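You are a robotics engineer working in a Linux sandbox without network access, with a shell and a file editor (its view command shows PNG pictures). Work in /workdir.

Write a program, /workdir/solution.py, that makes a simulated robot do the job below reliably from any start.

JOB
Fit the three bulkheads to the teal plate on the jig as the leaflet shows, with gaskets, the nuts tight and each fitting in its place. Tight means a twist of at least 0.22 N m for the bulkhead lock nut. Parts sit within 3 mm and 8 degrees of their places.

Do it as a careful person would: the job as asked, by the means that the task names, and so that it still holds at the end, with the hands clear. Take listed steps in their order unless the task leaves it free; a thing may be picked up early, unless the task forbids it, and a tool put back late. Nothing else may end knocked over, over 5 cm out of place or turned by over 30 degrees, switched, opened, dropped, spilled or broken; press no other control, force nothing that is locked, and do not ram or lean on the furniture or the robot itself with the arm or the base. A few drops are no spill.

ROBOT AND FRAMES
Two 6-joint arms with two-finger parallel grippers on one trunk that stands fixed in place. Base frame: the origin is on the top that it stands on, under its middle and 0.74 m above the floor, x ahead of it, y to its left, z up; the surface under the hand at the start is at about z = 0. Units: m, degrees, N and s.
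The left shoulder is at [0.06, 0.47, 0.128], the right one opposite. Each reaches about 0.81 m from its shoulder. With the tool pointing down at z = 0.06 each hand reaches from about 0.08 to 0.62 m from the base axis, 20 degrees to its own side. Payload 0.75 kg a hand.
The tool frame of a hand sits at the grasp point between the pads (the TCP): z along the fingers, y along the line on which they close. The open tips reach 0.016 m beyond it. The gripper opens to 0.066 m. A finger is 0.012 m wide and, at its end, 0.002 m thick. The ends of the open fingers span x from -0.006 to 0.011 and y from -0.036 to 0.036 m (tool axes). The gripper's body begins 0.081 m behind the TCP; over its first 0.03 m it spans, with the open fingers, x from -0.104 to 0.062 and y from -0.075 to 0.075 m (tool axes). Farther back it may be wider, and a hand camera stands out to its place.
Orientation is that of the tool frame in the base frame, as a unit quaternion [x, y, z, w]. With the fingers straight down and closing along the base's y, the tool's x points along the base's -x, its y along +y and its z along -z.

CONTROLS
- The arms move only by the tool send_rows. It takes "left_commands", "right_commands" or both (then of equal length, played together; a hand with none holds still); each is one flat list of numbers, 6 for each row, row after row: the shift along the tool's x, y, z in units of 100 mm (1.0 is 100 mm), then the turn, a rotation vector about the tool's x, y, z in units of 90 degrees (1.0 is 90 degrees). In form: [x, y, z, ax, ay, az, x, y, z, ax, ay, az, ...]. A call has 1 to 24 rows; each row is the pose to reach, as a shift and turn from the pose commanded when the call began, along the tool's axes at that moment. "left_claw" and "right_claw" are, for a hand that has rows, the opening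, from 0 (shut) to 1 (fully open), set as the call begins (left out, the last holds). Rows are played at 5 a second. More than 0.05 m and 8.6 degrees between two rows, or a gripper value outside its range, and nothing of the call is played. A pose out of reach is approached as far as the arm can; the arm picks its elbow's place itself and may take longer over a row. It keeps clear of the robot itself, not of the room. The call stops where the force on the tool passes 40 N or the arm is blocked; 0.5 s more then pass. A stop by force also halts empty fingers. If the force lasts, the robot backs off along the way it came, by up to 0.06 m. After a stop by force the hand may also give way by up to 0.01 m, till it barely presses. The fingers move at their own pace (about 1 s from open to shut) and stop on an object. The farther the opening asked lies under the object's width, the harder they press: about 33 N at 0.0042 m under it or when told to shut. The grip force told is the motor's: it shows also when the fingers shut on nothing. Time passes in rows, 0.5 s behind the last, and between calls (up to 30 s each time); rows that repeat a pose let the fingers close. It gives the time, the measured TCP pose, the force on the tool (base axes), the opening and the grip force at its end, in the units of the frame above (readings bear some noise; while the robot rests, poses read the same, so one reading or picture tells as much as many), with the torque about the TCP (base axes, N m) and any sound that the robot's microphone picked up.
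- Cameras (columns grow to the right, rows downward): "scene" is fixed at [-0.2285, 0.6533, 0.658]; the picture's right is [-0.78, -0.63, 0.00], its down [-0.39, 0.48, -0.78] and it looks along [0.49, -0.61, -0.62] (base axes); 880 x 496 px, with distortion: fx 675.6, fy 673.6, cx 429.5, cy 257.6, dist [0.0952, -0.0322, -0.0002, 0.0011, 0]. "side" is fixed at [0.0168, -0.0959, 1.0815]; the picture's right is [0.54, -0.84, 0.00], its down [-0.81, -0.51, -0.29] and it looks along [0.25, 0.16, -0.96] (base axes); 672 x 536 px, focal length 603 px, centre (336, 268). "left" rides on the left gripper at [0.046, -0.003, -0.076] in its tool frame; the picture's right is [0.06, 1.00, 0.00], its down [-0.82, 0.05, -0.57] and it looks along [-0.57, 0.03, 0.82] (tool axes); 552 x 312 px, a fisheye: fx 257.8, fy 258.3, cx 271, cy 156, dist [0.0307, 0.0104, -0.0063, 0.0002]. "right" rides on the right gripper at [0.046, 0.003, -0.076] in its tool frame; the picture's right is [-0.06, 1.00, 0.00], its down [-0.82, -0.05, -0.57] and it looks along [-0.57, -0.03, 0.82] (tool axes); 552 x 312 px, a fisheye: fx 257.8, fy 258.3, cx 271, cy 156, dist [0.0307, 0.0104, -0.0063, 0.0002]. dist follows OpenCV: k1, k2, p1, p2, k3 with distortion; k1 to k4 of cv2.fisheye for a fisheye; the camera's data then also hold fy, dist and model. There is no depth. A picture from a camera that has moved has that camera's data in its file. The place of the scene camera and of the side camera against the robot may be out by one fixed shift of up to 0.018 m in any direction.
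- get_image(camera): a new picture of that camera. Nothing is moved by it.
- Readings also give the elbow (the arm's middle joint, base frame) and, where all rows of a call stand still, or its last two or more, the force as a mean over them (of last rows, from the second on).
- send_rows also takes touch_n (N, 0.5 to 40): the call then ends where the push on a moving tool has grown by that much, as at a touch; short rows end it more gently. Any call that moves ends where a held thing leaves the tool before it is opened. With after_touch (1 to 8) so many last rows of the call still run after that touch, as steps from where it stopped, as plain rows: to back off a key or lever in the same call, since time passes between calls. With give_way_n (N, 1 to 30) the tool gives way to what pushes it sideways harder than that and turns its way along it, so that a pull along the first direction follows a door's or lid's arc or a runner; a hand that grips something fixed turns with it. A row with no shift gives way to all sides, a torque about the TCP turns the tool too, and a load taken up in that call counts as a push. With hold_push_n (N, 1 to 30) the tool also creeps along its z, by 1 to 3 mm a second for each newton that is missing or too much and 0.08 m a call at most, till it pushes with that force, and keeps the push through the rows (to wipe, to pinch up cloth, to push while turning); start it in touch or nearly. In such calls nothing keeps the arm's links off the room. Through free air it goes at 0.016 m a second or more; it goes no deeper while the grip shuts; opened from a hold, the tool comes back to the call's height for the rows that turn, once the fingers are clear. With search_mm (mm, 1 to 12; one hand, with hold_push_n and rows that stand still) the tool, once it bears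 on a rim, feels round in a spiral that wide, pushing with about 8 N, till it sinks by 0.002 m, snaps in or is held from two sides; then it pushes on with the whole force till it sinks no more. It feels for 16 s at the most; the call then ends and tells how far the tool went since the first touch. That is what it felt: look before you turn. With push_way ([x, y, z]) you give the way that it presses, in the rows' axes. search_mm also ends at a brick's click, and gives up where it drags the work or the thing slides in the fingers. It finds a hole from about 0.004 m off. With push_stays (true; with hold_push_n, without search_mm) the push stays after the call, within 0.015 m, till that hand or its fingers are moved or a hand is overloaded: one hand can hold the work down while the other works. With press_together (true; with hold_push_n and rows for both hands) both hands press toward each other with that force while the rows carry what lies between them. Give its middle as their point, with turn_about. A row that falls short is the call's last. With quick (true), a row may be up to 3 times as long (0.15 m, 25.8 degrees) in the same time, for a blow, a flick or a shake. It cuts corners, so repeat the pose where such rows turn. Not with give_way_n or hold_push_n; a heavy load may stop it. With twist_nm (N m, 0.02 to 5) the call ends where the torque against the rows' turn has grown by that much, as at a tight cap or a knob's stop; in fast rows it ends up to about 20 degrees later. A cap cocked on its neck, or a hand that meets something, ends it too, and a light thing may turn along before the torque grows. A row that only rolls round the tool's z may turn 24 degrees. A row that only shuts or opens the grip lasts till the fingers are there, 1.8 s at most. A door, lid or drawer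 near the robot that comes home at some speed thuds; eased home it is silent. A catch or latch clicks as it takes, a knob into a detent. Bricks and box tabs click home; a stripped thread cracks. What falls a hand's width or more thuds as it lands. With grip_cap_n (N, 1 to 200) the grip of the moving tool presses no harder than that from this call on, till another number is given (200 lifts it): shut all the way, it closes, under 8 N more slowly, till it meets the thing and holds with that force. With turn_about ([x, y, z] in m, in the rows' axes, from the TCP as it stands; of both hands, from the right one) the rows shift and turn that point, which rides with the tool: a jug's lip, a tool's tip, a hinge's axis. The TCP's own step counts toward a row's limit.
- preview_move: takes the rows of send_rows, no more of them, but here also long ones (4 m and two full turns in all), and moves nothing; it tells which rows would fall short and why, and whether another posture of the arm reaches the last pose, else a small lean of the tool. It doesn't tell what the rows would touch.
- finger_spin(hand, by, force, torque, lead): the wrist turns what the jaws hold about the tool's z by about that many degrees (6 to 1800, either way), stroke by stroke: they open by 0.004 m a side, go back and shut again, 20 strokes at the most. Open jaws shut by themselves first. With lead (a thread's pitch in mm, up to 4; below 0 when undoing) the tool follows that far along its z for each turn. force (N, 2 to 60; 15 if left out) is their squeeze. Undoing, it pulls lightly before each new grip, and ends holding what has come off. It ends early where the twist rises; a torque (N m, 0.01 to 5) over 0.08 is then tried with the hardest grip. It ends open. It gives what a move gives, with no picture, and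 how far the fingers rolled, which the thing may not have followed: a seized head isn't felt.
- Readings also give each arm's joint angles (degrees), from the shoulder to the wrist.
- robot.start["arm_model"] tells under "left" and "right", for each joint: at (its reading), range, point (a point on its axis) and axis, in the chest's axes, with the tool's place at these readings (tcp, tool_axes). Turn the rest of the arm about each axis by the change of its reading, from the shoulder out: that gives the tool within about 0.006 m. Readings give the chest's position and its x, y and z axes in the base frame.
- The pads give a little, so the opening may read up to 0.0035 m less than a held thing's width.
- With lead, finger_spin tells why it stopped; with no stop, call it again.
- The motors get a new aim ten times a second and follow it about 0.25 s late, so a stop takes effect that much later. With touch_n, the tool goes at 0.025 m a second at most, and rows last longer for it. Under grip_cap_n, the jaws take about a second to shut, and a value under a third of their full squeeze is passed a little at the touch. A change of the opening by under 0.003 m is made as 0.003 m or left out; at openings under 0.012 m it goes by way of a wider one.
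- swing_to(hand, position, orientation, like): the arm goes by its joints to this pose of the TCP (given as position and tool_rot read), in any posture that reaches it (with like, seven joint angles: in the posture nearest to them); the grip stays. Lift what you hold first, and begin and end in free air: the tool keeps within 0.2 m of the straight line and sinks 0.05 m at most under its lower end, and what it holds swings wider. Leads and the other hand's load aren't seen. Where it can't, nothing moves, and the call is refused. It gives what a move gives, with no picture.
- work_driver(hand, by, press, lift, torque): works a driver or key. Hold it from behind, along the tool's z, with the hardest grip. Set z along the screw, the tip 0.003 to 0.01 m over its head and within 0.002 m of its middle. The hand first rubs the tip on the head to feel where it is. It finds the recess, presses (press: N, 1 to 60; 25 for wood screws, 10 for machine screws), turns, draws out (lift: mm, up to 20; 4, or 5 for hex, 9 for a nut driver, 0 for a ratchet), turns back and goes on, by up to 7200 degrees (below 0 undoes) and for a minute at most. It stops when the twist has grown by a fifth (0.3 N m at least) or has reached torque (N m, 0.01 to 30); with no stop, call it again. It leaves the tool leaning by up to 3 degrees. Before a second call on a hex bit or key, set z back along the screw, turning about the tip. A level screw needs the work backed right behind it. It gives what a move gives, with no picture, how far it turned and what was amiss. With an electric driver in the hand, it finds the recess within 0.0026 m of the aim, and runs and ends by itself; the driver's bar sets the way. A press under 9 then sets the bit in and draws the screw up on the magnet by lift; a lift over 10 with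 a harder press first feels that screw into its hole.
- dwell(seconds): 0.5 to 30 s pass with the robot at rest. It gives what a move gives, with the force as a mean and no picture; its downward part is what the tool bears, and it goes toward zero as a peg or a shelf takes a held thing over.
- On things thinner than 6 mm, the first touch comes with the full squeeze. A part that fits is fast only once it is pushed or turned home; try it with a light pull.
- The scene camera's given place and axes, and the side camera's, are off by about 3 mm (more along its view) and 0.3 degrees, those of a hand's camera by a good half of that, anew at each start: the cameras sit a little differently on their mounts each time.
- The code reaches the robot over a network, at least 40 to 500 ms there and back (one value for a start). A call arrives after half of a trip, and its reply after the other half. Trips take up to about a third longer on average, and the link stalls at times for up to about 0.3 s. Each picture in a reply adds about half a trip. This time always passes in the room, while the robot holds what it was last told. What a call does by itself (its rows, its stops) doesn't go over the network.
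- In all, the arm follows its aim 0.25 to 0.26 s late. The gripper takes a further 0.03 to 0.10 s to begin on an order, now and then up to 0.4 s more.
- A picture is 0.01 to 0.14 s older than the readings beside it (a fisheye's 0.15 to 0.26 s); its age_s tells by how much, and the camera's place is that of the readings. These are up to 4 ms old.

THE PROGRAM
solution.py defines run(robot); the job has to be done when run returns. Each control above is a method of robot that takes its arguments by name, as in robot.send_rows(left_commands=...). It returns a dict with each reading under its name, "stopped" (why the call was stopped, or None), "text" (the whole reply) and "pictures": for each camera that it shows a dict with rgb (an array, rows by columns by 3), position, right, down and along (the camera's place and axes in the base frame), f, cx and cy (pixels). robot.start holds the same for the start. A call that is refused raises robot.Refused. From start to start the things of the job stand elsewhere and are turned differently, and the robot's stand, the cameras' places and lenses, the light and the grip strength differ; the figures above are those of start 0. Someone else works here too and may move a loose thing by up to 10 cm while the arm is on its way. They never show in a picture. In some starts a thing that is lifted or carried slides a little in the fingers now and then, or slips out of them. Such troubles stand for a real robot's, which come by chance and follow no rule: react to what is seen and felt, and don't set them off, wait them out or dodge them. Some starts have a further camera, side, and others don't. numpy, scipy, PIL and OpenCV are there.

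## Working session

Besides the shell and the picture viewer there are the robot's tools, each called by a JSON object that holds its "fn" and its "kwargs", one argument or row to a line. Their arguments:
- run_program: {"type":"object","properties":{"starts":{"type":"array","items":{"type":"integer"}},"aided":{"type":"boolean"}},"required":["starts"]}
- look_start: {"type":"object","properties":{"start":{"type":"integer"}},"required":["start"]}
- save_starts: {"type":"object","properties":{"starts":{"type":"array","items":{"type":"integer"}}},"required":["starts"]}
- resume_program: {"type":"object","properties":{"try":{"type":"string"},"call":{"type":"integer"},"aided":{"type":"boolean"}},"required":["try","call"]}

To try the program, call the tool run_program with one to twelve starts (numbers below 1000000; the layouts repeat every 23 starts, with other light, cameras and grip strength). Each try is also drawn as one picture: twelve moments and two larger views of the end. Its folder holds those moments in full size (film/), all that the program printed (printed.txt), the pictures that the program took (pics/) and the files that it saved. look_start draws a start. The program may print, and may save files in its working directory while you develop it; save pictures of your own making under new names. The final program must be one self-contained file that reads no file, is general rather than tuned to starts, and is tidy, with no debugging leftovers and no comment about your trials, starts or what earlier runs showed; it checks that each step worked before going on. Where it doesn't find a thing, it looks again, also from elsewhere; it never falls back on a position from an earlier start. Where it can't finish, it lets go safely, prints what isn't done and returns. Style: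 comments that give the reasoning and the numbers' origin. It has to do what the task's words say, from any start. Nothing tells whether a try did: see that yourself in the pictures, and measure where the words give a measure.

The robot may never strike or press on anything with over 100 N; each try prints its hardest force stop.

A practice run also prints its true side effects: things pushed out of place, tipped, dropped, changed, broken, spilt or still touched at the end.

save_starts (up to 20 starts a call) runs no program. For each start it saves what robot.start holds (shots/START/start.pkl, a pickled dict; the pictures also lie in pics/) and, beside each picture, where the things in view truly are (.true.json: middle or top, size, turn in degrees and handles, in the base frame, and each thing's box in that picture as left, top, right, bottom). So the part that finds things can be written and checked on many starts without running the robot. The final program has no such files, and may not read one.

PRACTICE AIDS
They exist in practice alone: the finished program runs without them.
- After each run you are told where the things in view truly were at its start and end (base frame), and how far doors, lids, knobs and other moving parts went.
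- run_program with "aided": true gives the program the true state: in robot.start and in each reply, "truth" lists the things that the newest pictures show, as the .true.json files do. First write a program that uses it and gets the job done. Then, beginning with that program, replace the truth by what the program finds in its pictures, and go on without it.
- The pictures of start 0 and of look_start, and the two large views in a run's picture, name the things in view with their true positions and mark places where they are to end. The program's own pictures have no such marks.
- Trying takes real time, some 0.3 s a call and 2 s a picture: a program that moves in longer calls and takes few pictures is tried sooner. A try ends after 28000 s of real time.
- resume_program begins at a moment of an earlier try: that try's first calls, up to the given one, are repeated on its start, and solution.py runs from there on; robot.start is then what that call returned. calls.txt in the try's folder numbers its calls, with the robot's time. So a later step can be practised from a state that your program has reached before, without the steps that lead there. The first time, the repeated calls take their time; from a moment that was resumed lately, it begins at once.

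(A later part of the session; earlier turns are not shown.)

```bash
cd /workdir && ls && wc -l src/*.py && nproc && free -g
```

```text
an.py
an1.py
an2.py
an3.py
ba.py
cam.py
ck.py
dev.py
ed.py
eng.py
explore2.py
fing.py
geo.py
jigs.pkl
kin.py
lay.py
mk.py
mk.sh
mont.py
n.py
o1.txt
o2.txt
ov.py
pics
plot.py
prof.pkl
prof.py
raw.py
replay.py
runs
shots
show.py
solution.py
src
src_bak1
src_bak2
start0
t1.py
t10.py
t11.py
t12.py
t13.py
t14.py
t15.py
t16.py
t17.py
t18.py
t19.py
t2.py
t20.py
t3.py
t4.py
t5.py
t6.py
t7.py
t8.py
t9.py
v
   364 src/a_arm.py
   171 src/b_shapes.py
   218 src/c_view.py
   381 src/d_scene.py
   210 src/e_plan.py
   440 src/f_job.py
    31 src/x1.py
    10 src/x10.py
    18 src/x11.py
    25 src/x12.py
     9 src/x13.py
     8 src/x14.py
    22 src/x2.py
    29 src/x3.py
    25 src/x4.py
     5 src/x5.py
    11 src/x6.py
    17 src/x7.py
    20 src/x8.py
    11 src/x9.py
    79 src/x_dev.py
  2104 total
2
               total        used        free      shared  buff/cache   available
Mem:               3           0           3           0           0           3
Swap:              0           0           0
```

```bash
cd /workdir && cat src/a_arm.py src/b_shapes.py
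```

```text
from collections import namedtuple

import cv2
import numpy as np
from scipy.linalg import block_diag
from scipy.spatial import cKDTree
from scipy.spatial.transform import Rotation

MM, DEG = 1e-3, np.pi / 180
X, Y, Z = np.eye(3)


class Trouble(Exception):
    """A step did not work out."""


class Stopped(Trouble):
    """The robot ended a move early."""


class Lost(Trouble):
    """A part is no longer where it was, on the table or in the fingers."""

    def __init__(self, part):
        super().__init__(f"lost sight or hold of a {part.kind}")
        self.part = part


# ---------------------------------------------------------------- poses (4 x 4 matrices)

def pose(at=(0, 0, 0), turn=(0, 0, 0)):
    T = np.eye(4)
    T[:3, :3] = cv2.Rodrigues(np.asarray(turn, float))[0]
    T[:3, 3] = at
    return T


def inverse(T):
    return np.linalg.inv(T)


def apply(T, points):
    return np.asarray(points) @ T[:3, :3].T + T[:3, 3]


def nudge(T, twist):
    """T shifted by twist[:3] and turned about its own origin by twist[3:], in the outer axes."""
    moved = pose(turn=twist[3:]) @ T
    moved[:3, 3] = T[:3, 3] + twist[:3]
    return moved


def twist_between(A, B):
    return np.r_[B[:3, 3] - A[:3, 3], Rotation.from_matrix(B[:3, :3] @ A[:3, :3].T).as_rotvec()]


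def lever(offset):
    """Turns the twist of a body into its twist about a point that lies so far from its origin."""
    L = np.eye(6)
    L[:3, 3:] = np.cross(np.eye(3), offset).T
    return L


def raised(T, height):
    return pose(height * Z) @ T


def pointing_down(at, heading=0.0, lean=0.0):
    """Tool pose whose camera looks toward the heading; a lean tips the fingers that way too."""
    return pose(at, heading * Z) @ pose(turn=(np.pi - lean) * Y)


def norm(v):
    return np.linalg.norm(v, axis=-1)


def unit(v):
    return v / np.maximum(norm(v), 1e-12)[..., None]


# ---------------------------------------------------------------- the arms

# Links and joint ranges as in robot.start["arm_model"], the ranges less a few degrees.
UPPER, FOREARM, HAND = np.array([0.05955, 0, 0.3]), 0.3, 0.1997
FLANGE = pose(turn=90 * DEG * Y)
LOWEST, HIGHEST = np.array([[-167, -97, 5, -101, 10, -167], [167, 68, 174, 101, 122, 167]]) * DEG
STRETCH = 0.6  # shoulder to wrist at most; the arm is straight, and singular, at 0.606
STEADY = 0.555  # beyond this the hand wobbles by 2 mm and more, as the elbow is nearly straight
OPEN = 66 * MM
STIFFNESS = np.array([240, 240, 240, 30, 30, 30])  # N m a radian, from pushes on the jig
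# What the true tool may differ by from the readings (one sigma): joint zeros, sag of the three
# pitch joints, the stand of the arm, the seat of the hand, and a rest that is new in each posture.
ARM_DOUBT = np.r_[np.array([0.7, 0.7, 0.7, 1.5, 1.5, 2.0]) * DEG, [0.4 * DEG] * 3,
                  [1.5 * MM] * 3, [0.15 * DEG] * 3, [1.0 * MM] * 3, [0.2 * DEG] * 3,
                  [0.4 * MM] * 3, [0.08 * DEG] * 3]
POSTURE_REST = slice(21, 27)


class Arm:
    """Kinematics of one arm with their calibration, and moves that allow for joint friction."""

    def __init__(self, robot, name):
        self.robot, self.name = robot, name
        self.side = 1 if name == "left" else -1
        self.shoulder = np.array([0.06, 0.47 * self.side, 0.128])
        self.errors = np.zeros(len(ARM_DOUBT))
        self.extra_lag = np.zeros((2, 6))  # learnt on the spot, for falling and rising angles
        self.held, self.hold, self.grip_gap = None, None, 0  # the part in the fingers, its pose in the tool frame, the gap
        self.read(robot.start)
        self.aim, self.aim_known = self.q.copy(), False

    def chain(self, q):
        """Pose of the TCP as the robot reckons it at the joint angles q, and its Jacobian."""
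        s = self.side
        links = ((-s * Z, q[0], 0 * X), (Y, q[1], UPPER), (Y, q[2] - 90 * DEG, FOREARM * X),
                 (-s * X, q[3], 0 * X), (Y, q[4], HAND * X), (-s * X, q[5], 0 * X))
        T, axes, pivots = pose(self.shoulder), [], []
        for axis, angle, link in links:
            axes.append(T[:3, :3] @ axis)
            pivots.append(T[:3, 3])
            T = T @ pose(turn=axis * angle)
            T[:3, 3] += T[:3, :3] @ link
        return T @ FLANGE, np.c_[np.cross(axes, T[:3, 3] - pivots), axes].T

    def unchain(self, T):
        """The inverse of chain, with the elbow up and the wrist bent down."""
        x, y, h = T[:3, 3] - HAND * T[:3, 2] - self.shoulder
        heading = np.arctan2(y, x)
        upper, fore = self.elbow_angles(np.hypot(x, y), h)
        M = pose(turn=(90 * DEG - upper - fore) * Y) @ pose(turn=-heading * Z) @ T @ FLANGE.T
        s = -self.side
        return np.array([s * heading, upper, fore, s * np.arctan2(M[1, 0], -M[2, 0]),
                         np.arccos(np.clip(M[0, 0], -1, 1)), s * np.arctan2(M[0, 1], M[0, 2])])

    @staticmethod
    def elbow_angles(out, up):
        """Shoulder and elbow angle that put the wrist so far out and up from the shoulder."""
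        d, a, b = np.hypot(out, up), norm(UPPER), FOREARM
        inner = np.arccos(np.clip(np.array([(a * a - b * b + d * d) / a, (b * b - a * a + d * d) / b]) / (2 * d), -1, 1))
        upper = np.arctan2(out, up) - inner[0] - np.arctan2(UPPER[0], UPPER[2])
        return upper, np.arctan2(out, up) + inner[1] - upper

    @staticmethod
    def wrist(q):
        """How far out and up from the shoulder the wrist is."""
        out, _, up = apply(pose(turn=q[1] * Y), UPPER + apply(pose(turn=q[2] * Y), FOREARM * Z))
        return np.array([out, up])

    @staticmethod
    def loads(q):
        """Gravity's moment on shoulder, elbow and wrist pitch, each about 1 when held out level."""
        fore, hand = np.sin(q[1] + q[2]), np.sin(q[1] + q[2] + q[4])
        return np.array([[0, np.sin(q[1] + 0.2) + 0.6 * fore, 0, 0, 0, 0], [0, 0, fore, 0, 0, 0], [0, 0, 0, 0, 2 * hand, 0]]).T

    def tool(self, q=None):
        """Where the tool truly is when the joints read q."""
        q, e = self.q if q is None else q, self.errors
        stand = pose(self.shoulder + e[9:12], e[12:15]) @ pose(-self.shoulder)
        seat = e[15:21] + e[POSTURE_REST]
        return stand @ self.chain(q + e[:6] + self.loads(q) @ e[6:9])[0] @ pose(seat[:3], seat[3:])

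    def sensitivity(self, q):
        """The twist of the true tool for a change of each of the errors."""
        T, J = self.chain(q)
        seat = block_diag(T[:3, :3], T[:3, :3])
        return np.c_[J, J @ self.loads(q), lever(T[:3, 3] - self.shoulder), seat, seat]

    def angles(self, T, rounds=3):
        """The readings at which the tool truly is at T."""
        q = self.unchain(T)
        for _ in range(rounds):
            q = self.unchain(self.chain(q)[0] @ inverse(self.tool(q)) @ T)
        return q

    def reaches(self, T):
        """An empty hand keeps some reach to spare, as a part never sits in it quite as planned."""
        q = self.angles(T, 1)
        spare = 0 if self.held else 1
        return bool(np.all((LOWEST + 3 * DEG * spare < q) & (q < HIGHEST - 3 * DEG * spare))
                    and norm(self.wrist(q)) < STRETCH - 6 * MM * spare and self.wrist(q)[0] > 0.11)

    def read(self, reply):
        # The angles come in steps of 0.1 degrees; the position is five times finer and refines them.
        q = np.delete(reply[self.name + "_joint angles"], 2) * DEG
        T, J = self.chain(q)
        self.q = q + np.linalg.pinv(J[:3]) @ (reply[self.name + "_position"] - T[:3, 3])
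        self.gap, self.reply = reply[self.name + "_finger_gap"], reply

    def dead_band(self, q):
        """Middle and half width of the lead over a joint within which it stands still.

        Measured by coming to one posture from both sides; the shoulder's grows with the reach."""
        out = self.wrist(q)[0]
        return (np.array([0, 0.22 - 3.35 * out, -0.38, 0, 0, 0]) * DEG,
                np.array([0.17, 0.5 + 1.5 * out, 0.42, 0.19, 0.28, 0.2]) * DEG)

    def play(self, aims, gap=None, **options):
        """Sends joint aims as rows."""
        rows, last = [], self.aim
        for aim in aims:  # rows may be 50 mm and 8.6 degrees apart
            step = twist_between(self.chain(last)[0], self.chain(aim)[0])
            pieces = int(max(norm(step[:3]) / 0.045, norm(step[3:]) / (8 * DEG))) + 1
            rows += list(np.linspace(last, aim, pieces + 1)[1:])
            last = aim
        if gap is not None:
            options[self.name + "_claw"] = float(np.clip(gap / OPEN, 0, 1))
        for batch in np.array_split(rows, -(-len(rows) // 22)):  # 22 rows stay under half a turn
            start = inverse(self.chain(self.aim)[0])
            steps = [twist_between(np.eye(4), start @ self.chain(q)[0]) for q in batch]
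            commands = (np.array(steps) / np.repeat([0.1, 90 * DEG], 3)).ravel().tolist()
            reply = self.robot.send_rows(**{self.name + "_commands": commands}, **options)
            self.aim = batch[-1]
            stopped = reply["stopped"] or "out of reach" in reply["text"]
            self.absorb(reply, stopped)
            if self.held and ("left the tool" in reply["text"] or self.gap < self.grip_gap - 4 * MM):
                part, self.held = self.held, None
                part.T = self.tool() @ self.hold
                raise Lost(part)
            if stopped:
                raise Stopped(f"the {self.name} arm was stopped")

    def absorb(self, reply, aim_lost):
        """Takes a reply in. After a stop the robot aims at its readings, and sags into the dead band."""
        self.read(reply)
        if aim_lost:
            middle, half = self.dead_band(self.q)
            self.aim, self.aim_known = self.q + np.clip(0, middle - half, middle + half), False

    def follow(self, path, push=0 * Z, **options):
        """Moves along joint angles, leading each joint by its friction and by what a push bends it.

        The last row takes the lead back, or the joints would creep on."""
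        aims, last, way = [], self.q, np.zeros(6)
        for q in path:
            way = np.where(abs(q - last) > 1e-5, np.sign(q - last), way)
            middle, half = self.dead_band(q)
            middle += push @ self.chain(q)[1][:3] / STIFFNESS
            aims.append(q + middle + way * (half + np.where(way > 0, self.extra_lag[1], self.extra_lag[0])))
            last = q
        self.play(aims + [aims[-1], last + middle], **options)

    @staticmethod
    def ease(length):
        """Fractions of a way that is so many rows long at full speed, with a soft start and end."""
        t = np.linspace(0, 1, int(1.4 * length) + 2)[1:]
        return 0.2 * t + 0.8 * t * t * (3 - 2 * t)

    def go(self, T, speed=0.03, **options):
        """Straight to the true pose T, at so many metres a row."""
        start = self.tool()
        way = twist_between(start, T)
        fractions = self.ease(max(norm(way[:3]) / speed, norm(way[3:]) / (8 * DEG)))
        self.follow([self.angles(nudge(start, s * way)) for s in fractions], **options)

    def press(self, T, most):
        """Pushes straight down to T, as hard as it takes, up to so many newtons. Returns the height that is left."""
        force, left = 0, (self.tool() - T)[2, 3]
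        while left > 0.8 * MM and force <= most:
            step, before = min(left + 0.5 * MM, 5 * MM), left
            try:
                self.follow([self.angles(raised(T, left - step))], -force * Z)
            except Stopped:  # friction shows as force, so the 40 N stop may come early; it goes no farther then
                return min(left, (self.tool() - T)[2, 3])
            left = (self.tool() - T)[2, 3]
            note("press", force, twist_between(T, self.tool()) / np.repeat([MM, DEG], 3), self.reply[self.name + "_contact_force"])
            force += 5 if before - left < step / 2 else 0
        self.follow([self.q])
        return left

    def roll(self, angle, pace, gap=None, **options):
        """Turns the last joint alone, clockwise from above, by so much a row. A new gap is waited for.

        Tells whether it got through without a stop."""
        turns = np.r_[np.zeros(0 if gap is None else 3), np.linspace(0, angle, int(abs(angle) / pace) + 2)[1:], angle, angle]
        options[self.name + "_commands"] = np.outer(turns / (90 * DEG), np.eye(6)[5]).ravel().tolist()
        if gap is not None:
            options[self.name + "_claw"] = gap / OPEN
        reply = self.robot.send_rows(**options)
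        self.aim = self.aim - self.side * angle * np.eye(6)[5]
        self.absorb(reply, reply["stopped"])
        return not reply["stopped"]

    def twist(self):
        return self.reply[self.name + "_torque"][2]

    def anchor(self):
        """Makes the aim known again: rows are relative to it, but swing_to is absolute."""
        aim = self.q + self.dead_band(self.q)[0]
        T = self.chain(aim)[0]
        self.read(self.robot.swing_to(hand=self.name, position=T[:3, 3].tolist(),
                                      orientation=Rotation.from_matrix(T[:3, :3]).as_quat().tolist(),
                                      like=np.insert(aim / DEG, 2, 0).tolist()))
        self.aim, self.aim_known = aim, True

    def route(self, T, height, reach):
        """Joint angles to T in three legs: up to the TCP height, in to the reach and round the waist, and down."""
        def polar(q):
            return np.r_[q[0], self.wrist(q), q[3], q[1] + q[2] + q[4], q[5]]

        def joints(p):
            upper, fore = self.elbow_angles(p[1], p[2])
            return np.array([p[0], upper, fore, p[3], p[4] - upper - fore, p[5]])

        def leg(*corners):
            path = []
            for a, b in zip(corners, corners[1:]):
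                rows = max(abs(b - a) / [0.035 / a[1], 0.035, 0.035, 6 * DEG, 6 * DEG, 9 * DEG])
                path += [joints(a + s * (b - a)) for s in self.ease(rows)] if rows > 0.03 else []
            return path

        def lifted(p, z):
            return np.r_[p[:2], max(p[2], min(p[2] + height - z, np.sqrt(max(0.594 ** 2 - p[1] ** 2, 0)))), p[3:]]

        ends = [(polar(self.q), self.tool()[2, 3]), (polar(self.angles(T)), T[2, 3])]
        ups = [p[2] + max(height - z, 0) for p, z in ends]
        out = min(ends[0][0][1], ends[1][0][1], np.sqrt(0.594 ** 2 - max(ups) ** 2), reach)
        first, last = (lifted(p, z) for p, z in ends)
        return (leg(ends[0][0], first),
                leg(first, np.r_[first[0], out, max(ups), first[3:]], np.r_[last[0], out, max(ups), last[3:]], last),
                leg(last, ends[1][0]))

    def travel(self, route, **options):
        up, over, down = route
        self.extra_lag[:] = 0
        if up:
            self.follow(up, **options)
        if not self.aim_known:
            self.anchor()
        self.follow(over + down or [self.q], **options)

    def set_gap(self, gap, rows=1, **options):
        self.play([self.aim] * rows, gap, **options)

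    def correct(self, T, point, height_too):
        """One fine step toward T, exact for a point of the tool.

        The elbow is left alone, as it sticks most: waist and wrist pitch steer sideways, the
        shoulder sets the height and the last joint the heading."""
        now = self.tool()
        way = twist_between(now @ pose(point), T @ pose(point))
        J = lever(now[:3, :3] @ point) @ self.chain(self.q)[1]
        joints, axes = ([0, 4, 5, 1], [0, 1, 5, 2]) if height_too else ([0, 4, 5], [0, 1, 5])
        step = np.zeros(6)
        step[joints] = np.linalg.solve(J[np.ix_(axes, joints)], way[axes])
        step[abs(step) < np.array([0.012, 0, 0, 0, 0.03, 0.2]) * DEG] = 0
        self.step(step)

    def step(self, step):
        goal = self.q + step
        self.follow([self.q + s * step for s in self.ease(abs(step).max() / DEG)])
        for j in np.nonzero(step)[0]:
            lag = self.extra_lag[int(step[j] > 0)]
            lag[j] = np.clip(lag[j] + 0.6 * np.sign(step[j]) * (goal - self.q)[j], -0.3 * DEG, 0.4 * DEG)

    def settle(self, T, point=0 * Z, within=0.5 * MM, height_within=1.5 * MM):
        """Brings a point of the tool to where it is in the pose T, as near as a dozen steps get it."""
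        for _ in range(12):
            way = twist_between(self.tool() @ pose(point), T @ pose(point))
            if norm(way[3:5]) > 1.1 * DEG or norm(way[:2]) > 4 * MM or abs(way[2]) > max(3 * MM, height_within):
                self.step(self.angles(T) - self.q)
            elif norm(way[:2]) > within or abs(way[2]) > height_within or abs(way[5]) > 0.5 * DEG:
                self.correct(T, point, abs(way[2]) > 0.7 * height_within)
            else:
                return


# ---------------------------------------------------------------- shapes (sizes given in mm)

# Typical colours, for a table of (185, 183, 175). "shade" is the inside of the valve or of a nut.
PALETTE = dict(table=(185, 183, 175), wood=(175, 140, 100), orange=(190, 95, 35), red=(175, 60, 40),
               teal=(55, 140, 132), black=(42, 42, 44), grey=(80, 82, 88), blue=(35, 65, 135),
               white=(215, 213, 208), shade=(110, 108, 104))
COLOUR = {name: number for number, name in enumerate(PALETTE)}
LOG_COLOUR = np.log(np.array(list(PALETTE.values())) + 8.0)
MURKY = np.isin(list(PALETTE), ("black", "grey", "shade"))  # gloss and shadow make these alike
FAR = 9.0  # the depth of a ray that hits nothing


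class Circle:
    def __init__(self, diameter, x=0):
        self.radius, self.centre = diameter / 2 * MM, np.array([x * MM, 0])

    def span(self, eye, rays):
        """The depths at which rays enter and leave the outline, seen along z."""
        off = eye[:2] - self.centre
        a, b = np.maximum((rays[:, :2] ** 2).sum(1), 1e-12), rays[:, :2] @ off
        root = b * b - a * (off @ off - self.radius ** 2)
        half = np.sqrt(np.maximum(root, 0))
        return np.where(root > 0, (-b - half) / a, FAR), np.where(root > 0, (half - b) / a, -FAR)

    def rim(self, spacing):
        """Points on the outline and its directions there."""
        turns = np.linspace(0, 2 * np.pi, max(16, int(2 * np.pi * self.radius / spacing)), endpoint=False)
        out = np.c_[np.cos(turns), np.sin(turns)]
        return self.centre + self.radius * out, out[:, ::-1] * [-1, 1]

    def uprights(self, eye):
        """Where the upright edges of the silhouette stand."""
        off = eye[:2] - self.centre
        if norm(off) < 1.2 * self.radius:
            return np.zeros((0, 2))
        turns = np.arctan2(off[1], off[0]) + np.array([1, -1]) * np.arccos(self.radius / norm(off))
        return self.centre + self.radius * np.c_[np.cos(turns), np.sin(turns)]


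class Polygon:
    """Convex and anticlockwise; the methods are those of Circle."""

    def __init__(self, corners):
        self.corners = np.array(corners) * MM
        self.sides = np.roll(self.corners, -1, 0) - self.corners
        self.normals = unit(self.sides[:, ::-1] * [1, -1])

    def span(self, eye, rays):
        slope = rays[:, :2] @ self.normals.T + 1e-12
        depth = (self.normals * (self.corners - eye[:2])).sum(1) / slope
        return np.where(slope < 0, depth, -FAR).max(1), np.where(slope > 0, depth, FAR).min(1)

    def rim(self, spacing):
        points = [np.linspace(corner, corner + side, int(norm(side) / spacing) + 3)[1:-1]
                  for corner, side in zip(self.corners, self.sides)]
        return np.vstack(points), np.repeat(unit(self.sides), [len(p) for p in points], 0)

    def uprights(self, eye):
        return self.corners


def hexagon(flats, x=0):
    turns = (np.arange(6) + 0.5) * 60 * DEG
    return Polygon(np.c_[np.cos(turns), np.sin(turns)] * flats / np.sqrt(3) + [x, 0])


def box(length, width, x=0):
    return Polygon(np.array([[1, -1], [1, 1], [-1, 1], [-1, -1]]) * [length / 2, width / 2] + [x, 0])


class Solid:
    """An outline drawn up from z0 to z1, less its holes."""

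    def __init__(self, colour, z0, z1, outer, *holes):
        # The inner walls of the valve and of the jig's pockets lie in deep shade.
        self.colour, self.inner = COLOUR[colour], COLOUR[dict(white="shade", orange="black").get(colour, colour)]
        self.z0, self.z1, self.outer, self.holes = z0 * MM, z1 * MM, outer, holes
        spacing = (6 if len(outer.rim(3 * MM)[0]) > 100 else 3) * MM
        rims = [outer.rim(spacing)] + [hole.rim(3 * MM) for hole in holes]
        flat, ways = (np.vstack(column) for column in zip(*rims))
        self.points = np.vstack([np.insert(flat, 2, z, 1) for z in (self.z0, self.z1)])
        self.ways = np.tile(np.insert(ways, 2, 0, 1), (2, 1))

    def hit(self, eye, rays):
        """Depth and colour of what each ray meets first."""
        # Seen from nearly above, the side of a black flange mirrors the ground and only its top shows.
        mirrors = self.colour == COLOUR["black"] and self.z0 == 0 and norm(eye[:2]) < 0.5 * eye[2]
        ends = (np.array([[self.z1 - 0.01 * MM if mirrors else self.z0], [self.z1]]) - eye[2]) / (rays[:, 2] + 1e-12)
        near, far = self.outer.span(eye, rays)
        near, far = np.maximum(near, ends.min(0)), np.minimum(far, ends.max(0))
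        colour = np.full(len(rays), self.colour)
        for hole in self.holes:
            enter, leave = hole.span(eye, rays)
            inside = (enter <= near) & (near < leave)
            near[inside], colour[inside] = leave[inside], self.inner
        return np.where((0 < near) & (near < far), near, FAR), colour

    def edges(self, eye):
        """Points that may lie on an edge as seen from the eye, and the edge's direction."""
        feet = self.outer.uprights(eye)
        heights = np.arange(self.z0 + 1.5 * MM, self.z1 - 1 * MM, 3 * MM)
        points = np.c_[np.repeat(feet, len(heights), 0), np.tile(heights, len(feet))]
        return np.vstack([self.points, points]), np.vstack([self.ways, np.tile(Z, (len(points), 1))])


def turned_part(colour, stages, *holes):
    """Round stages, each a diameter and the height where it ends."""
    floors = [0] + [top for _, top in stages]
    return [Solid(colour, floor, top, Circle(diameter), *holes) for floor, (diameter, top) in zip(floors, stages)]


# Measured from close pictures. Each origin is in the middle of the underside; the long things
# lie along x, and the valve's handle is at +x. Deep bores are left out: they are as dark as their rims.
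PITCH = 85
STATIONS = (-PITCH, 0, PITCH)
SHAPES = dict(
    jig=[Solid("wood", 0, 18, box(280, 88.7))]
    + [Solid("orange", 18, 24, hexagon(54, x), hexagon(46, x)) for x in STATIONS],
    bulkhead=[Solid("black", 0, 8, hexagon(44)), Solid("black", 8, 32, Circle(27.7))],
    gasket=turned_part("red", [(44, 4)], Circle(30)),
    plate=[Solid("teal", 0, 8, box(250, 58), *[Circle(31, x) for x in STATIONS])],
    nut=turned_part("black", [(46, 4), (40, 15)]) + [Solid("shade", 15, 15.1, Circle(30.5))],
    barb=turned_part("grey", [(20, 29), (30, 42), (17.7, 73)]),
    pipe=turned_part("blue", [(20, 72), (28.5, 95)]),
    valve=turned_part("white", [(20, 26), (29, 43.5), (36, 65.5)])
    + [Solid("shade", 65.5, 66, Circle(20.5)), Solid("white", 65.5, 88, Circle(29), Circle(20.5)),
       Solid("white", 47, 57, box(9, 10, 21.5)), Solid("red", 30, 74, box(8, 10, 30))])


class Part:
    def __init__(self, kind, T, perched=False):
        self.kind, self.T, self.solids = kind, T, SHAPES[kind]
        self.perched = perched  # it lies on something whose height and slope are not known
        self.seat, self.tight = None, False  # once built: its pose on the jig; of a nut: its twist has been felt
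        self.cloud = np.vstack([solid.points for solid in self.solids])
        self.middle = (self.cloud.min(0) + self.cloud.max(0)) / 2
        self.radius = norm(self.cloud - self.middle).max() + 2 * MM
        self.height = self.cloud[:, 2].max()
        # The share of its outline that a picture bore out, and what is fair: white hardly shows on the table.
        self.score, self.fair, self.distance = 0.0, 0.45 if kind == "valve" else 0.6, FAR

    def seen_in(self, view):
        self.distance = norm(self.centre() - view.eye)
        return self

    def worth(self):
        """A near picture tells more than a far one."""
        return self.score - self.fair - self.distance

    def centre(self):
        return apply(self.T, self.middle)

    def points(self):
        return apply(self.T, self.cloud)


def cast(parts, eye, rays):
    """Depth, colour and index of the part that each ray meets first."""
    depth, colour, who = np.full(len(rays), FAR), np.zeros(len(rays), int), np.full(len(rays), -1)
    for index, part in enumerate(parts):
        off = part.centre() - eye
        near = np.nonzero(off @ off - (rays @ off) ** 2 < part.radius ** 2)[0]
        own_eye, own_rays = apply(inverse(part.T), eye), rays[near] @ part.T[:3, :3]
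        for solid in part.solids if len(near) else []:
            its_depth, its_colour = solid.hit(own_eye, own_rays)
            nearer = its_depth < depth[near]
            hits = near[nearer]
            depth[hits], colour[hits], who[hits] = its_depth[nearer], its_colour[nearer], index
    return depth, colour, who
```

```bash
cd /workdir && cat src/c_view.py
```

```text
# ---------------------------------------------------------------- pictures

# The silhouette of one finger, from its back over the tip to its far edge (tool frame, y from
# the pad), and further points that take in the knuckle. Triangulated from the hand cameras.
FINGER = np.array([[21.5, 24, -43], [9.15, 0.3, 16.45], [-0.45, -0.4, 14.7], [-22.9, 5.5, -50.7]]) * MM
KNUCKLE = np.array([[-20, 6, -66], [10, 90, -72], [33, 90, -49], [32, 20, -48], [22.5, 20, -34]]) * MM
TIPS = np.array([3, 0, 15.5]) * MM  # the middle between the fingertips
EDGE = np.dtype([("own", float, 3), ("pixel", float, 2), ("normal", float, 2), ("inside", int), ("outside", int)])


def camera_pose(picture):
    turn = Rotation.from_matrix(np.c_[picture["right"], picture["down"], picture["along"]])
    return pose(picture["position"], turn.as_rotvec())


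def sample(image, pixels, how=cv2.INTER_LINEAR):
    pixels = pixels.astype(np.float32)
    return cv2.remap(image, pixels[..., 0], pixels[..., 1], how, borderMode=cv2.BORDER_REPLICATE)


def step_weights(edges):
    """Weights on the log colours that make the expected step across each edge count 1.

    Where the hue changes, brightness counts little: shadows change that as well. Dark things are
    the exception, since their sides mirror the hue of what is round them."""
    step = LOG_COLOUR[edges["outside"]] - LOG_COLOUR[edges["inside"]]
    grey = step.mean(1, keepdims=True)
    weights = step - grey * np.where((norm(step - grey) > 0.3) & (edges["inside"] != COLOUR["black"]), 0.9, 0)[:, None]
    return weights / (weights * step).sum(1, keepdims=True)


def agreement(misfit, edges):
    """The share of an outline that is borne out; a misfit of 0.8 pixels counts half."""
    return (0.5 ** ((misfit / 0.8) ** 2)).sum() / max(len(edges), 15)


def faint(edges):
    """White on the table: by the light it is the brighter or the darker of the two."""
    return (edges["inside"] == COLOUR["white"]) & (edges["outside"] == COLOUR["table"])


class View:
    """A picture of a hand's fisheye camera. T is the camera's pose, q the arm's reading."""

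    def __init__(self, picture, arm, q, mount):
        self.arm, self.q, self.gap, self.T, self.colours = arm, q, arm.gap, mount, None
        self.focal = np.array([picture["f"], picture["fy"]])
        self.middle, self.bend = np.array([picture["cx"], picture["cy"]]), picture["dist"]
        # Blur mixes light, not pixel values, so edges lie true only in linear light.
        self.light = cv2.GaussianBlur((picture["rgb"].astype(np.float32) / 255) ** 2.2, (0, 0), 0.6)
        self.logs = np.log(255 * self.light ** (1 / 2.2) + 8)
        rows, columns = np.indices(self.light.shape[:2])
        free = (np.hypot(columns - self.middle[0], rows - self.middle[1]) < 1.09 * self.focal[0]).astype(np.uint8)
        for corners in self.fingers(np.vstack([FINGER[1:], KNUCKLE])):
            border = np.linspace(corners, np.roll(corners, -1, 0), 8, axis=1).reshape(-1, 3)
            cv2.fillPoly(free, [self.project(border).round().astype(np.int32)], 0)
        self.free = cv2.erode(free, np.ones((7, 7), np.uint8), borderValue=0) > 0

    def fingers(self, points):
        return [(points + self.gap / 2 * Y) * [1, side, 1] for side in (1, -1)]

    @property
    def eye(self):
        return self.T[:3, 3]

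    def stretch(self, angle):
        return 1 + np.polyval([*self.bend[::-1], 0], angle * angle)

    def project(self, points):
        seen = (np.asarray(points) - self.eye) @ self.T[:3, :3]
        angle = np.minimum(np.arctan2(norm(seen[..., :2]), seen[..., 2]), 1.5)
        return unit(seen[..., :2]) * (angle * self.stretch(angle))[..., None] * self.focal + self.middle

    def rays(self, pixels):
        off = (np.atleast_2d(pixels) - self.middle) / self.focal
        angle = norm(off)
        for _ in range(5):
            angle = norm(off) / self.stretch(angle)
        return np.c_[unit(off) * np.sin(angle)[:, None], np.cos(angle)] @ self.T[:3, :3].T

    def at_height(self, pixels, z):
        rays = self.rays(pixels)
        return self.eye + rays * ((z - self.eye[2]) / np.minimum(rays[:, 2:], -1e-3))

    def pixels(self, part, length):
        """How long a length looks at the part, within what is worth searching."""
        return np.clip(length * self.focal[0] / norm(part.centre() - self.eye), 5, 24)

    def shows(self, pixels):
        column, row = np.clip(np.round(pixels), 0, np.array(self.free.shape[::-1]) - 1).astype(int).T
        return self.free[row, column]

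    def outline(self, part, others=()):
        """The part's visible edges between two colours; the normals point off the part."""
        own_eye = apply(inverse(part.T), self.eye)
        own, ways = (np.vstack(column) for column in zip(*[solid.edges(own_eye) for solid in part.solids]))
        points = apply(part.T, own)
        keep = self.shows(self.project(points))
        own, points, ways = own[keep], points[keep], ways[keep] @ part.T[:3, :3].T
        rays = unit(points - self.eye)
        across = unit(np.cross(rays, ways))
        # Two rays graze the edge, and two more make sure that no other edge is within 1.6 pixels.
        fan = rays + np.array([-1.6, -0.05, 0.05, 1.6])[:, None, None] / self.focal[0] * across
        parts = [part] + [other for other in others if other is not part]
        depth, colour, who = (a.reshape(4, -1) for a in cast(parts, self.eye, unit(fan.reshape(-1, 3))))
        first = depth[1] < depth[2]
        keep = ((colour[0] == colour[1]) & (colour[1] != colour[2]) & (colour[2] == colour[3]) & ~MURKY[colour[1:3]].all(0)
                & (abs(depth[1:3].min(0) - norm(points - self.eye)) < 3 * MM) & (np.where(first, who[1], who[2]) == 0))
        edges = np.zeros(len(own), EDGE)
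        edges["own"], edges["pixel"] = own, self.project(points)
        edges["normal"] = self.normals(points, ways, across * np.where(first, 1, -1)[:, None])
        edges["inside"], edges["outside"] = np.where(first, colour[1:3], colour[2:0:-1])
        return edges[keep]

    def normals(self, points, ways, outward):
        pixels = self.project(points)
        normals = unit(self.project(points + 1e-4 * ways) - pixels)[:, ::-1] * [1, -1]
        return normals * np.sign(((self.project(points + 1e-4 * outward) - pixels) * normals).sum(1))[:, None]

    def best_shift(self, edges, reach):
        """The shift in the picture that lays the edges best on colour steps, and how well (0 to 1)."""
        edges = edges[::len(edges) // 120 + 1]
        steps = np.arange(-reach, reach + 1, 1.5)
        shifts = np.stack(np.meshgrid(steps, steps), -1).reshape(-1, 2)
        out, inn = (sample(self.logs, (edges["pixel"] + side * edges["normal"])[:, None] + shifts) for side in (1.7, -1.7))
        strength = ((out - inn) * step_weights(edges)[:, None]).sum(2)
        strength[faint(edges)] = abs(strength[faint(edges)])
        scores = np.clip(strength / 0.6, -0.3, 1).mean(0)
        return shifts[scores.argmax()], scores.max()

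    def match(self, edges, reach):
        """Moves each edge along its normal to the nearest step of its kind; drops those with none."""
        if not len(edges):
            return edges
        offsets = np.arange(-reach - 2, reach + 2.01, 0.5)
        line = edges["pixel"][:, None] + edges["normal"][:, None] * offsets[:, None]
        light, logs = sample(self.light, line, cv2.INTER_CUBIC), sample(self.logs, line)
        strength = ((logs[:, 8:] - logs[:, :-8]) * step_weights(edges)[:, None]).sum(2)
        strength[faint(edges)] = abs(strength[faint(edges)])
        offsets, each = offsets[4:-4], np.arange(len(edges))
        best = np.argmax(np.minimum(strength, 1) * (1 - 0.4 * (offsets / reach) ** 2) + 0.05 * strength, 1)
        # Near that step the edge is where the light changes fastest, to a part of a pixel.
        level = (light * unit(light[each, best + 8] - light[each, best])[:, None]).sum(2)
        slope = level[:, 6:-2] - level[:, 2:-6]
        peak = np.argmax(np.where(abs(np.arange(len(offsets)) - best[:, None]) <= 3, slope, -9), 1).clip(1, len(offsets) - 2)
        before, top, after = (slope[each, peak + k] for k in (-1, 0, 1))
        offset = offsets[peak] + 0.25 * (before - after) / np.minimum(before - 2 * top + after, -1e-6)
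        found = edges.copy()
        found["pixel"] += found["normal"] * offset[:, None]
        return found[(strength[each, best] > 0.2) & (top >= np.maximum(before, after))]

    def misfit(self, points, found):
        """Pixels from the found edges to their points, and how that changes as a point shifts."""
        def along_normal(moved):
            return ((self.project(moved) - found["pixel"]) * found["normal"]).sum(-1)

        misfit = along_normal(points)
        return misfit, ((along_normal(points + 1e-5 * np.eye(3)[:, None]) - misfit) / 1e-5).T

    def rate(self, part, others):
        edges = self.outline(part, others)
        found = self.match(edges, 2)
        return agreement(self.misfit(apply(part.T, found["own"]), found)[0], edges)

    def finger_edges(self):
        """The outline of the open fingers; T has to be the camera's pose in the tool frame."""
        pieces = []
        for side, corners in zip((1, -1), self.fingers(FINGER)):
            for a, b, span in zip(corners, corners[1:], ((0.3, 0.95, 14), (0.3, 0.7, 3), (0.06, 0.6, 14))):
                edges = np.zeros(span[2], EDGE)
                edges["own"] = a + np.linspace(*span)[:, None] * (b - a)
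                edges["pixel"], edges["inside"] = self.project(edges["own"]), COLOUR["black"]
                way = unit(self.project(edges["own"] + 1e-4 * (b - a)) - edges["pixel"])
                edges["normal"] = way[:, ::-1] * [-side, side]
                pieces.append(edges)
        return np.concatenate(pieces)


def fit(view, parts, others, doubt, reaches, shifts=None):
    """Lays the parts' outlines on the picture's edges by robust least squares.

    The unknowns are a twist of the camera, a twist of each part, and by how many pixels each
    outline looks too wide. doubt is the covariance of the twists. The parts and the view are
    moved; the twists are returned with their new covariance. Each part's score becomes the
    share of its outline that is borne out."""
    camera, starts, count = view.T, [part.T for part in parts], len(doubt)
    prior = block_diag(np.linalg.inv(doubt), np.eye(len(parts)) / 0.2 ** 2)
    unknown = np.zeros(len(prior))
    for reach in reaches:
        outlines = [view.outline(part, others) for part in parts]
        for edges, shift in zip(outlines, shifts or []):
            edges["pixel"] += shift
        matches = [view.match(edges, reach) for edges in outlines]
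        for round_ in range(3):
            normal, gradient = prior.copy(), prior @ unknown
            for k, (part, found) in enumerate(zip(parts, matches)):
                points = apply(part.T, found["own"])
                misfit, slope = view.misfit(points, found)
                misfit += unknown[count + k]
                J = np.zeros((len(found), len(unknown)))
                J[:, :6] = -np.c_[slope, np.cross(points - view.eye, slope)]
                J[:, 6 * k + 6:6 * k + 12] = np.c_[slope, np.cross(points - part.T[:3, 3], slope)]
                J[:, count + k] = 1
                # Neighbouring points err alike, so an outline counts as 60 points of half a pixel at most.
                weight = min(1, 60 / max(len(found), 1)) / 0.5 ** 2 / np.where(faint(found), 4, 1)
                if round_ or not shifts:
                    weight = weight / (1 + (3 * misfit / reach) ** 2)
                normal += J.T @ (J * weight[:, None])
                gradient += J.T @ (weight * misfit)
                part.score = agreement(misfit, outlines[k])
            unknown -= np.linalg.solve(normal, gradient)
            view.T = nudge(camera, unknown[:6])
            for k, part in enumerate(parts):
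                part.T = nudge(starts[k], unknown[6 * k + 6:6 * k + 12])
        shifts = None
    return unknown[:count], np.linalg.inv(normal)[:count, :count]
```

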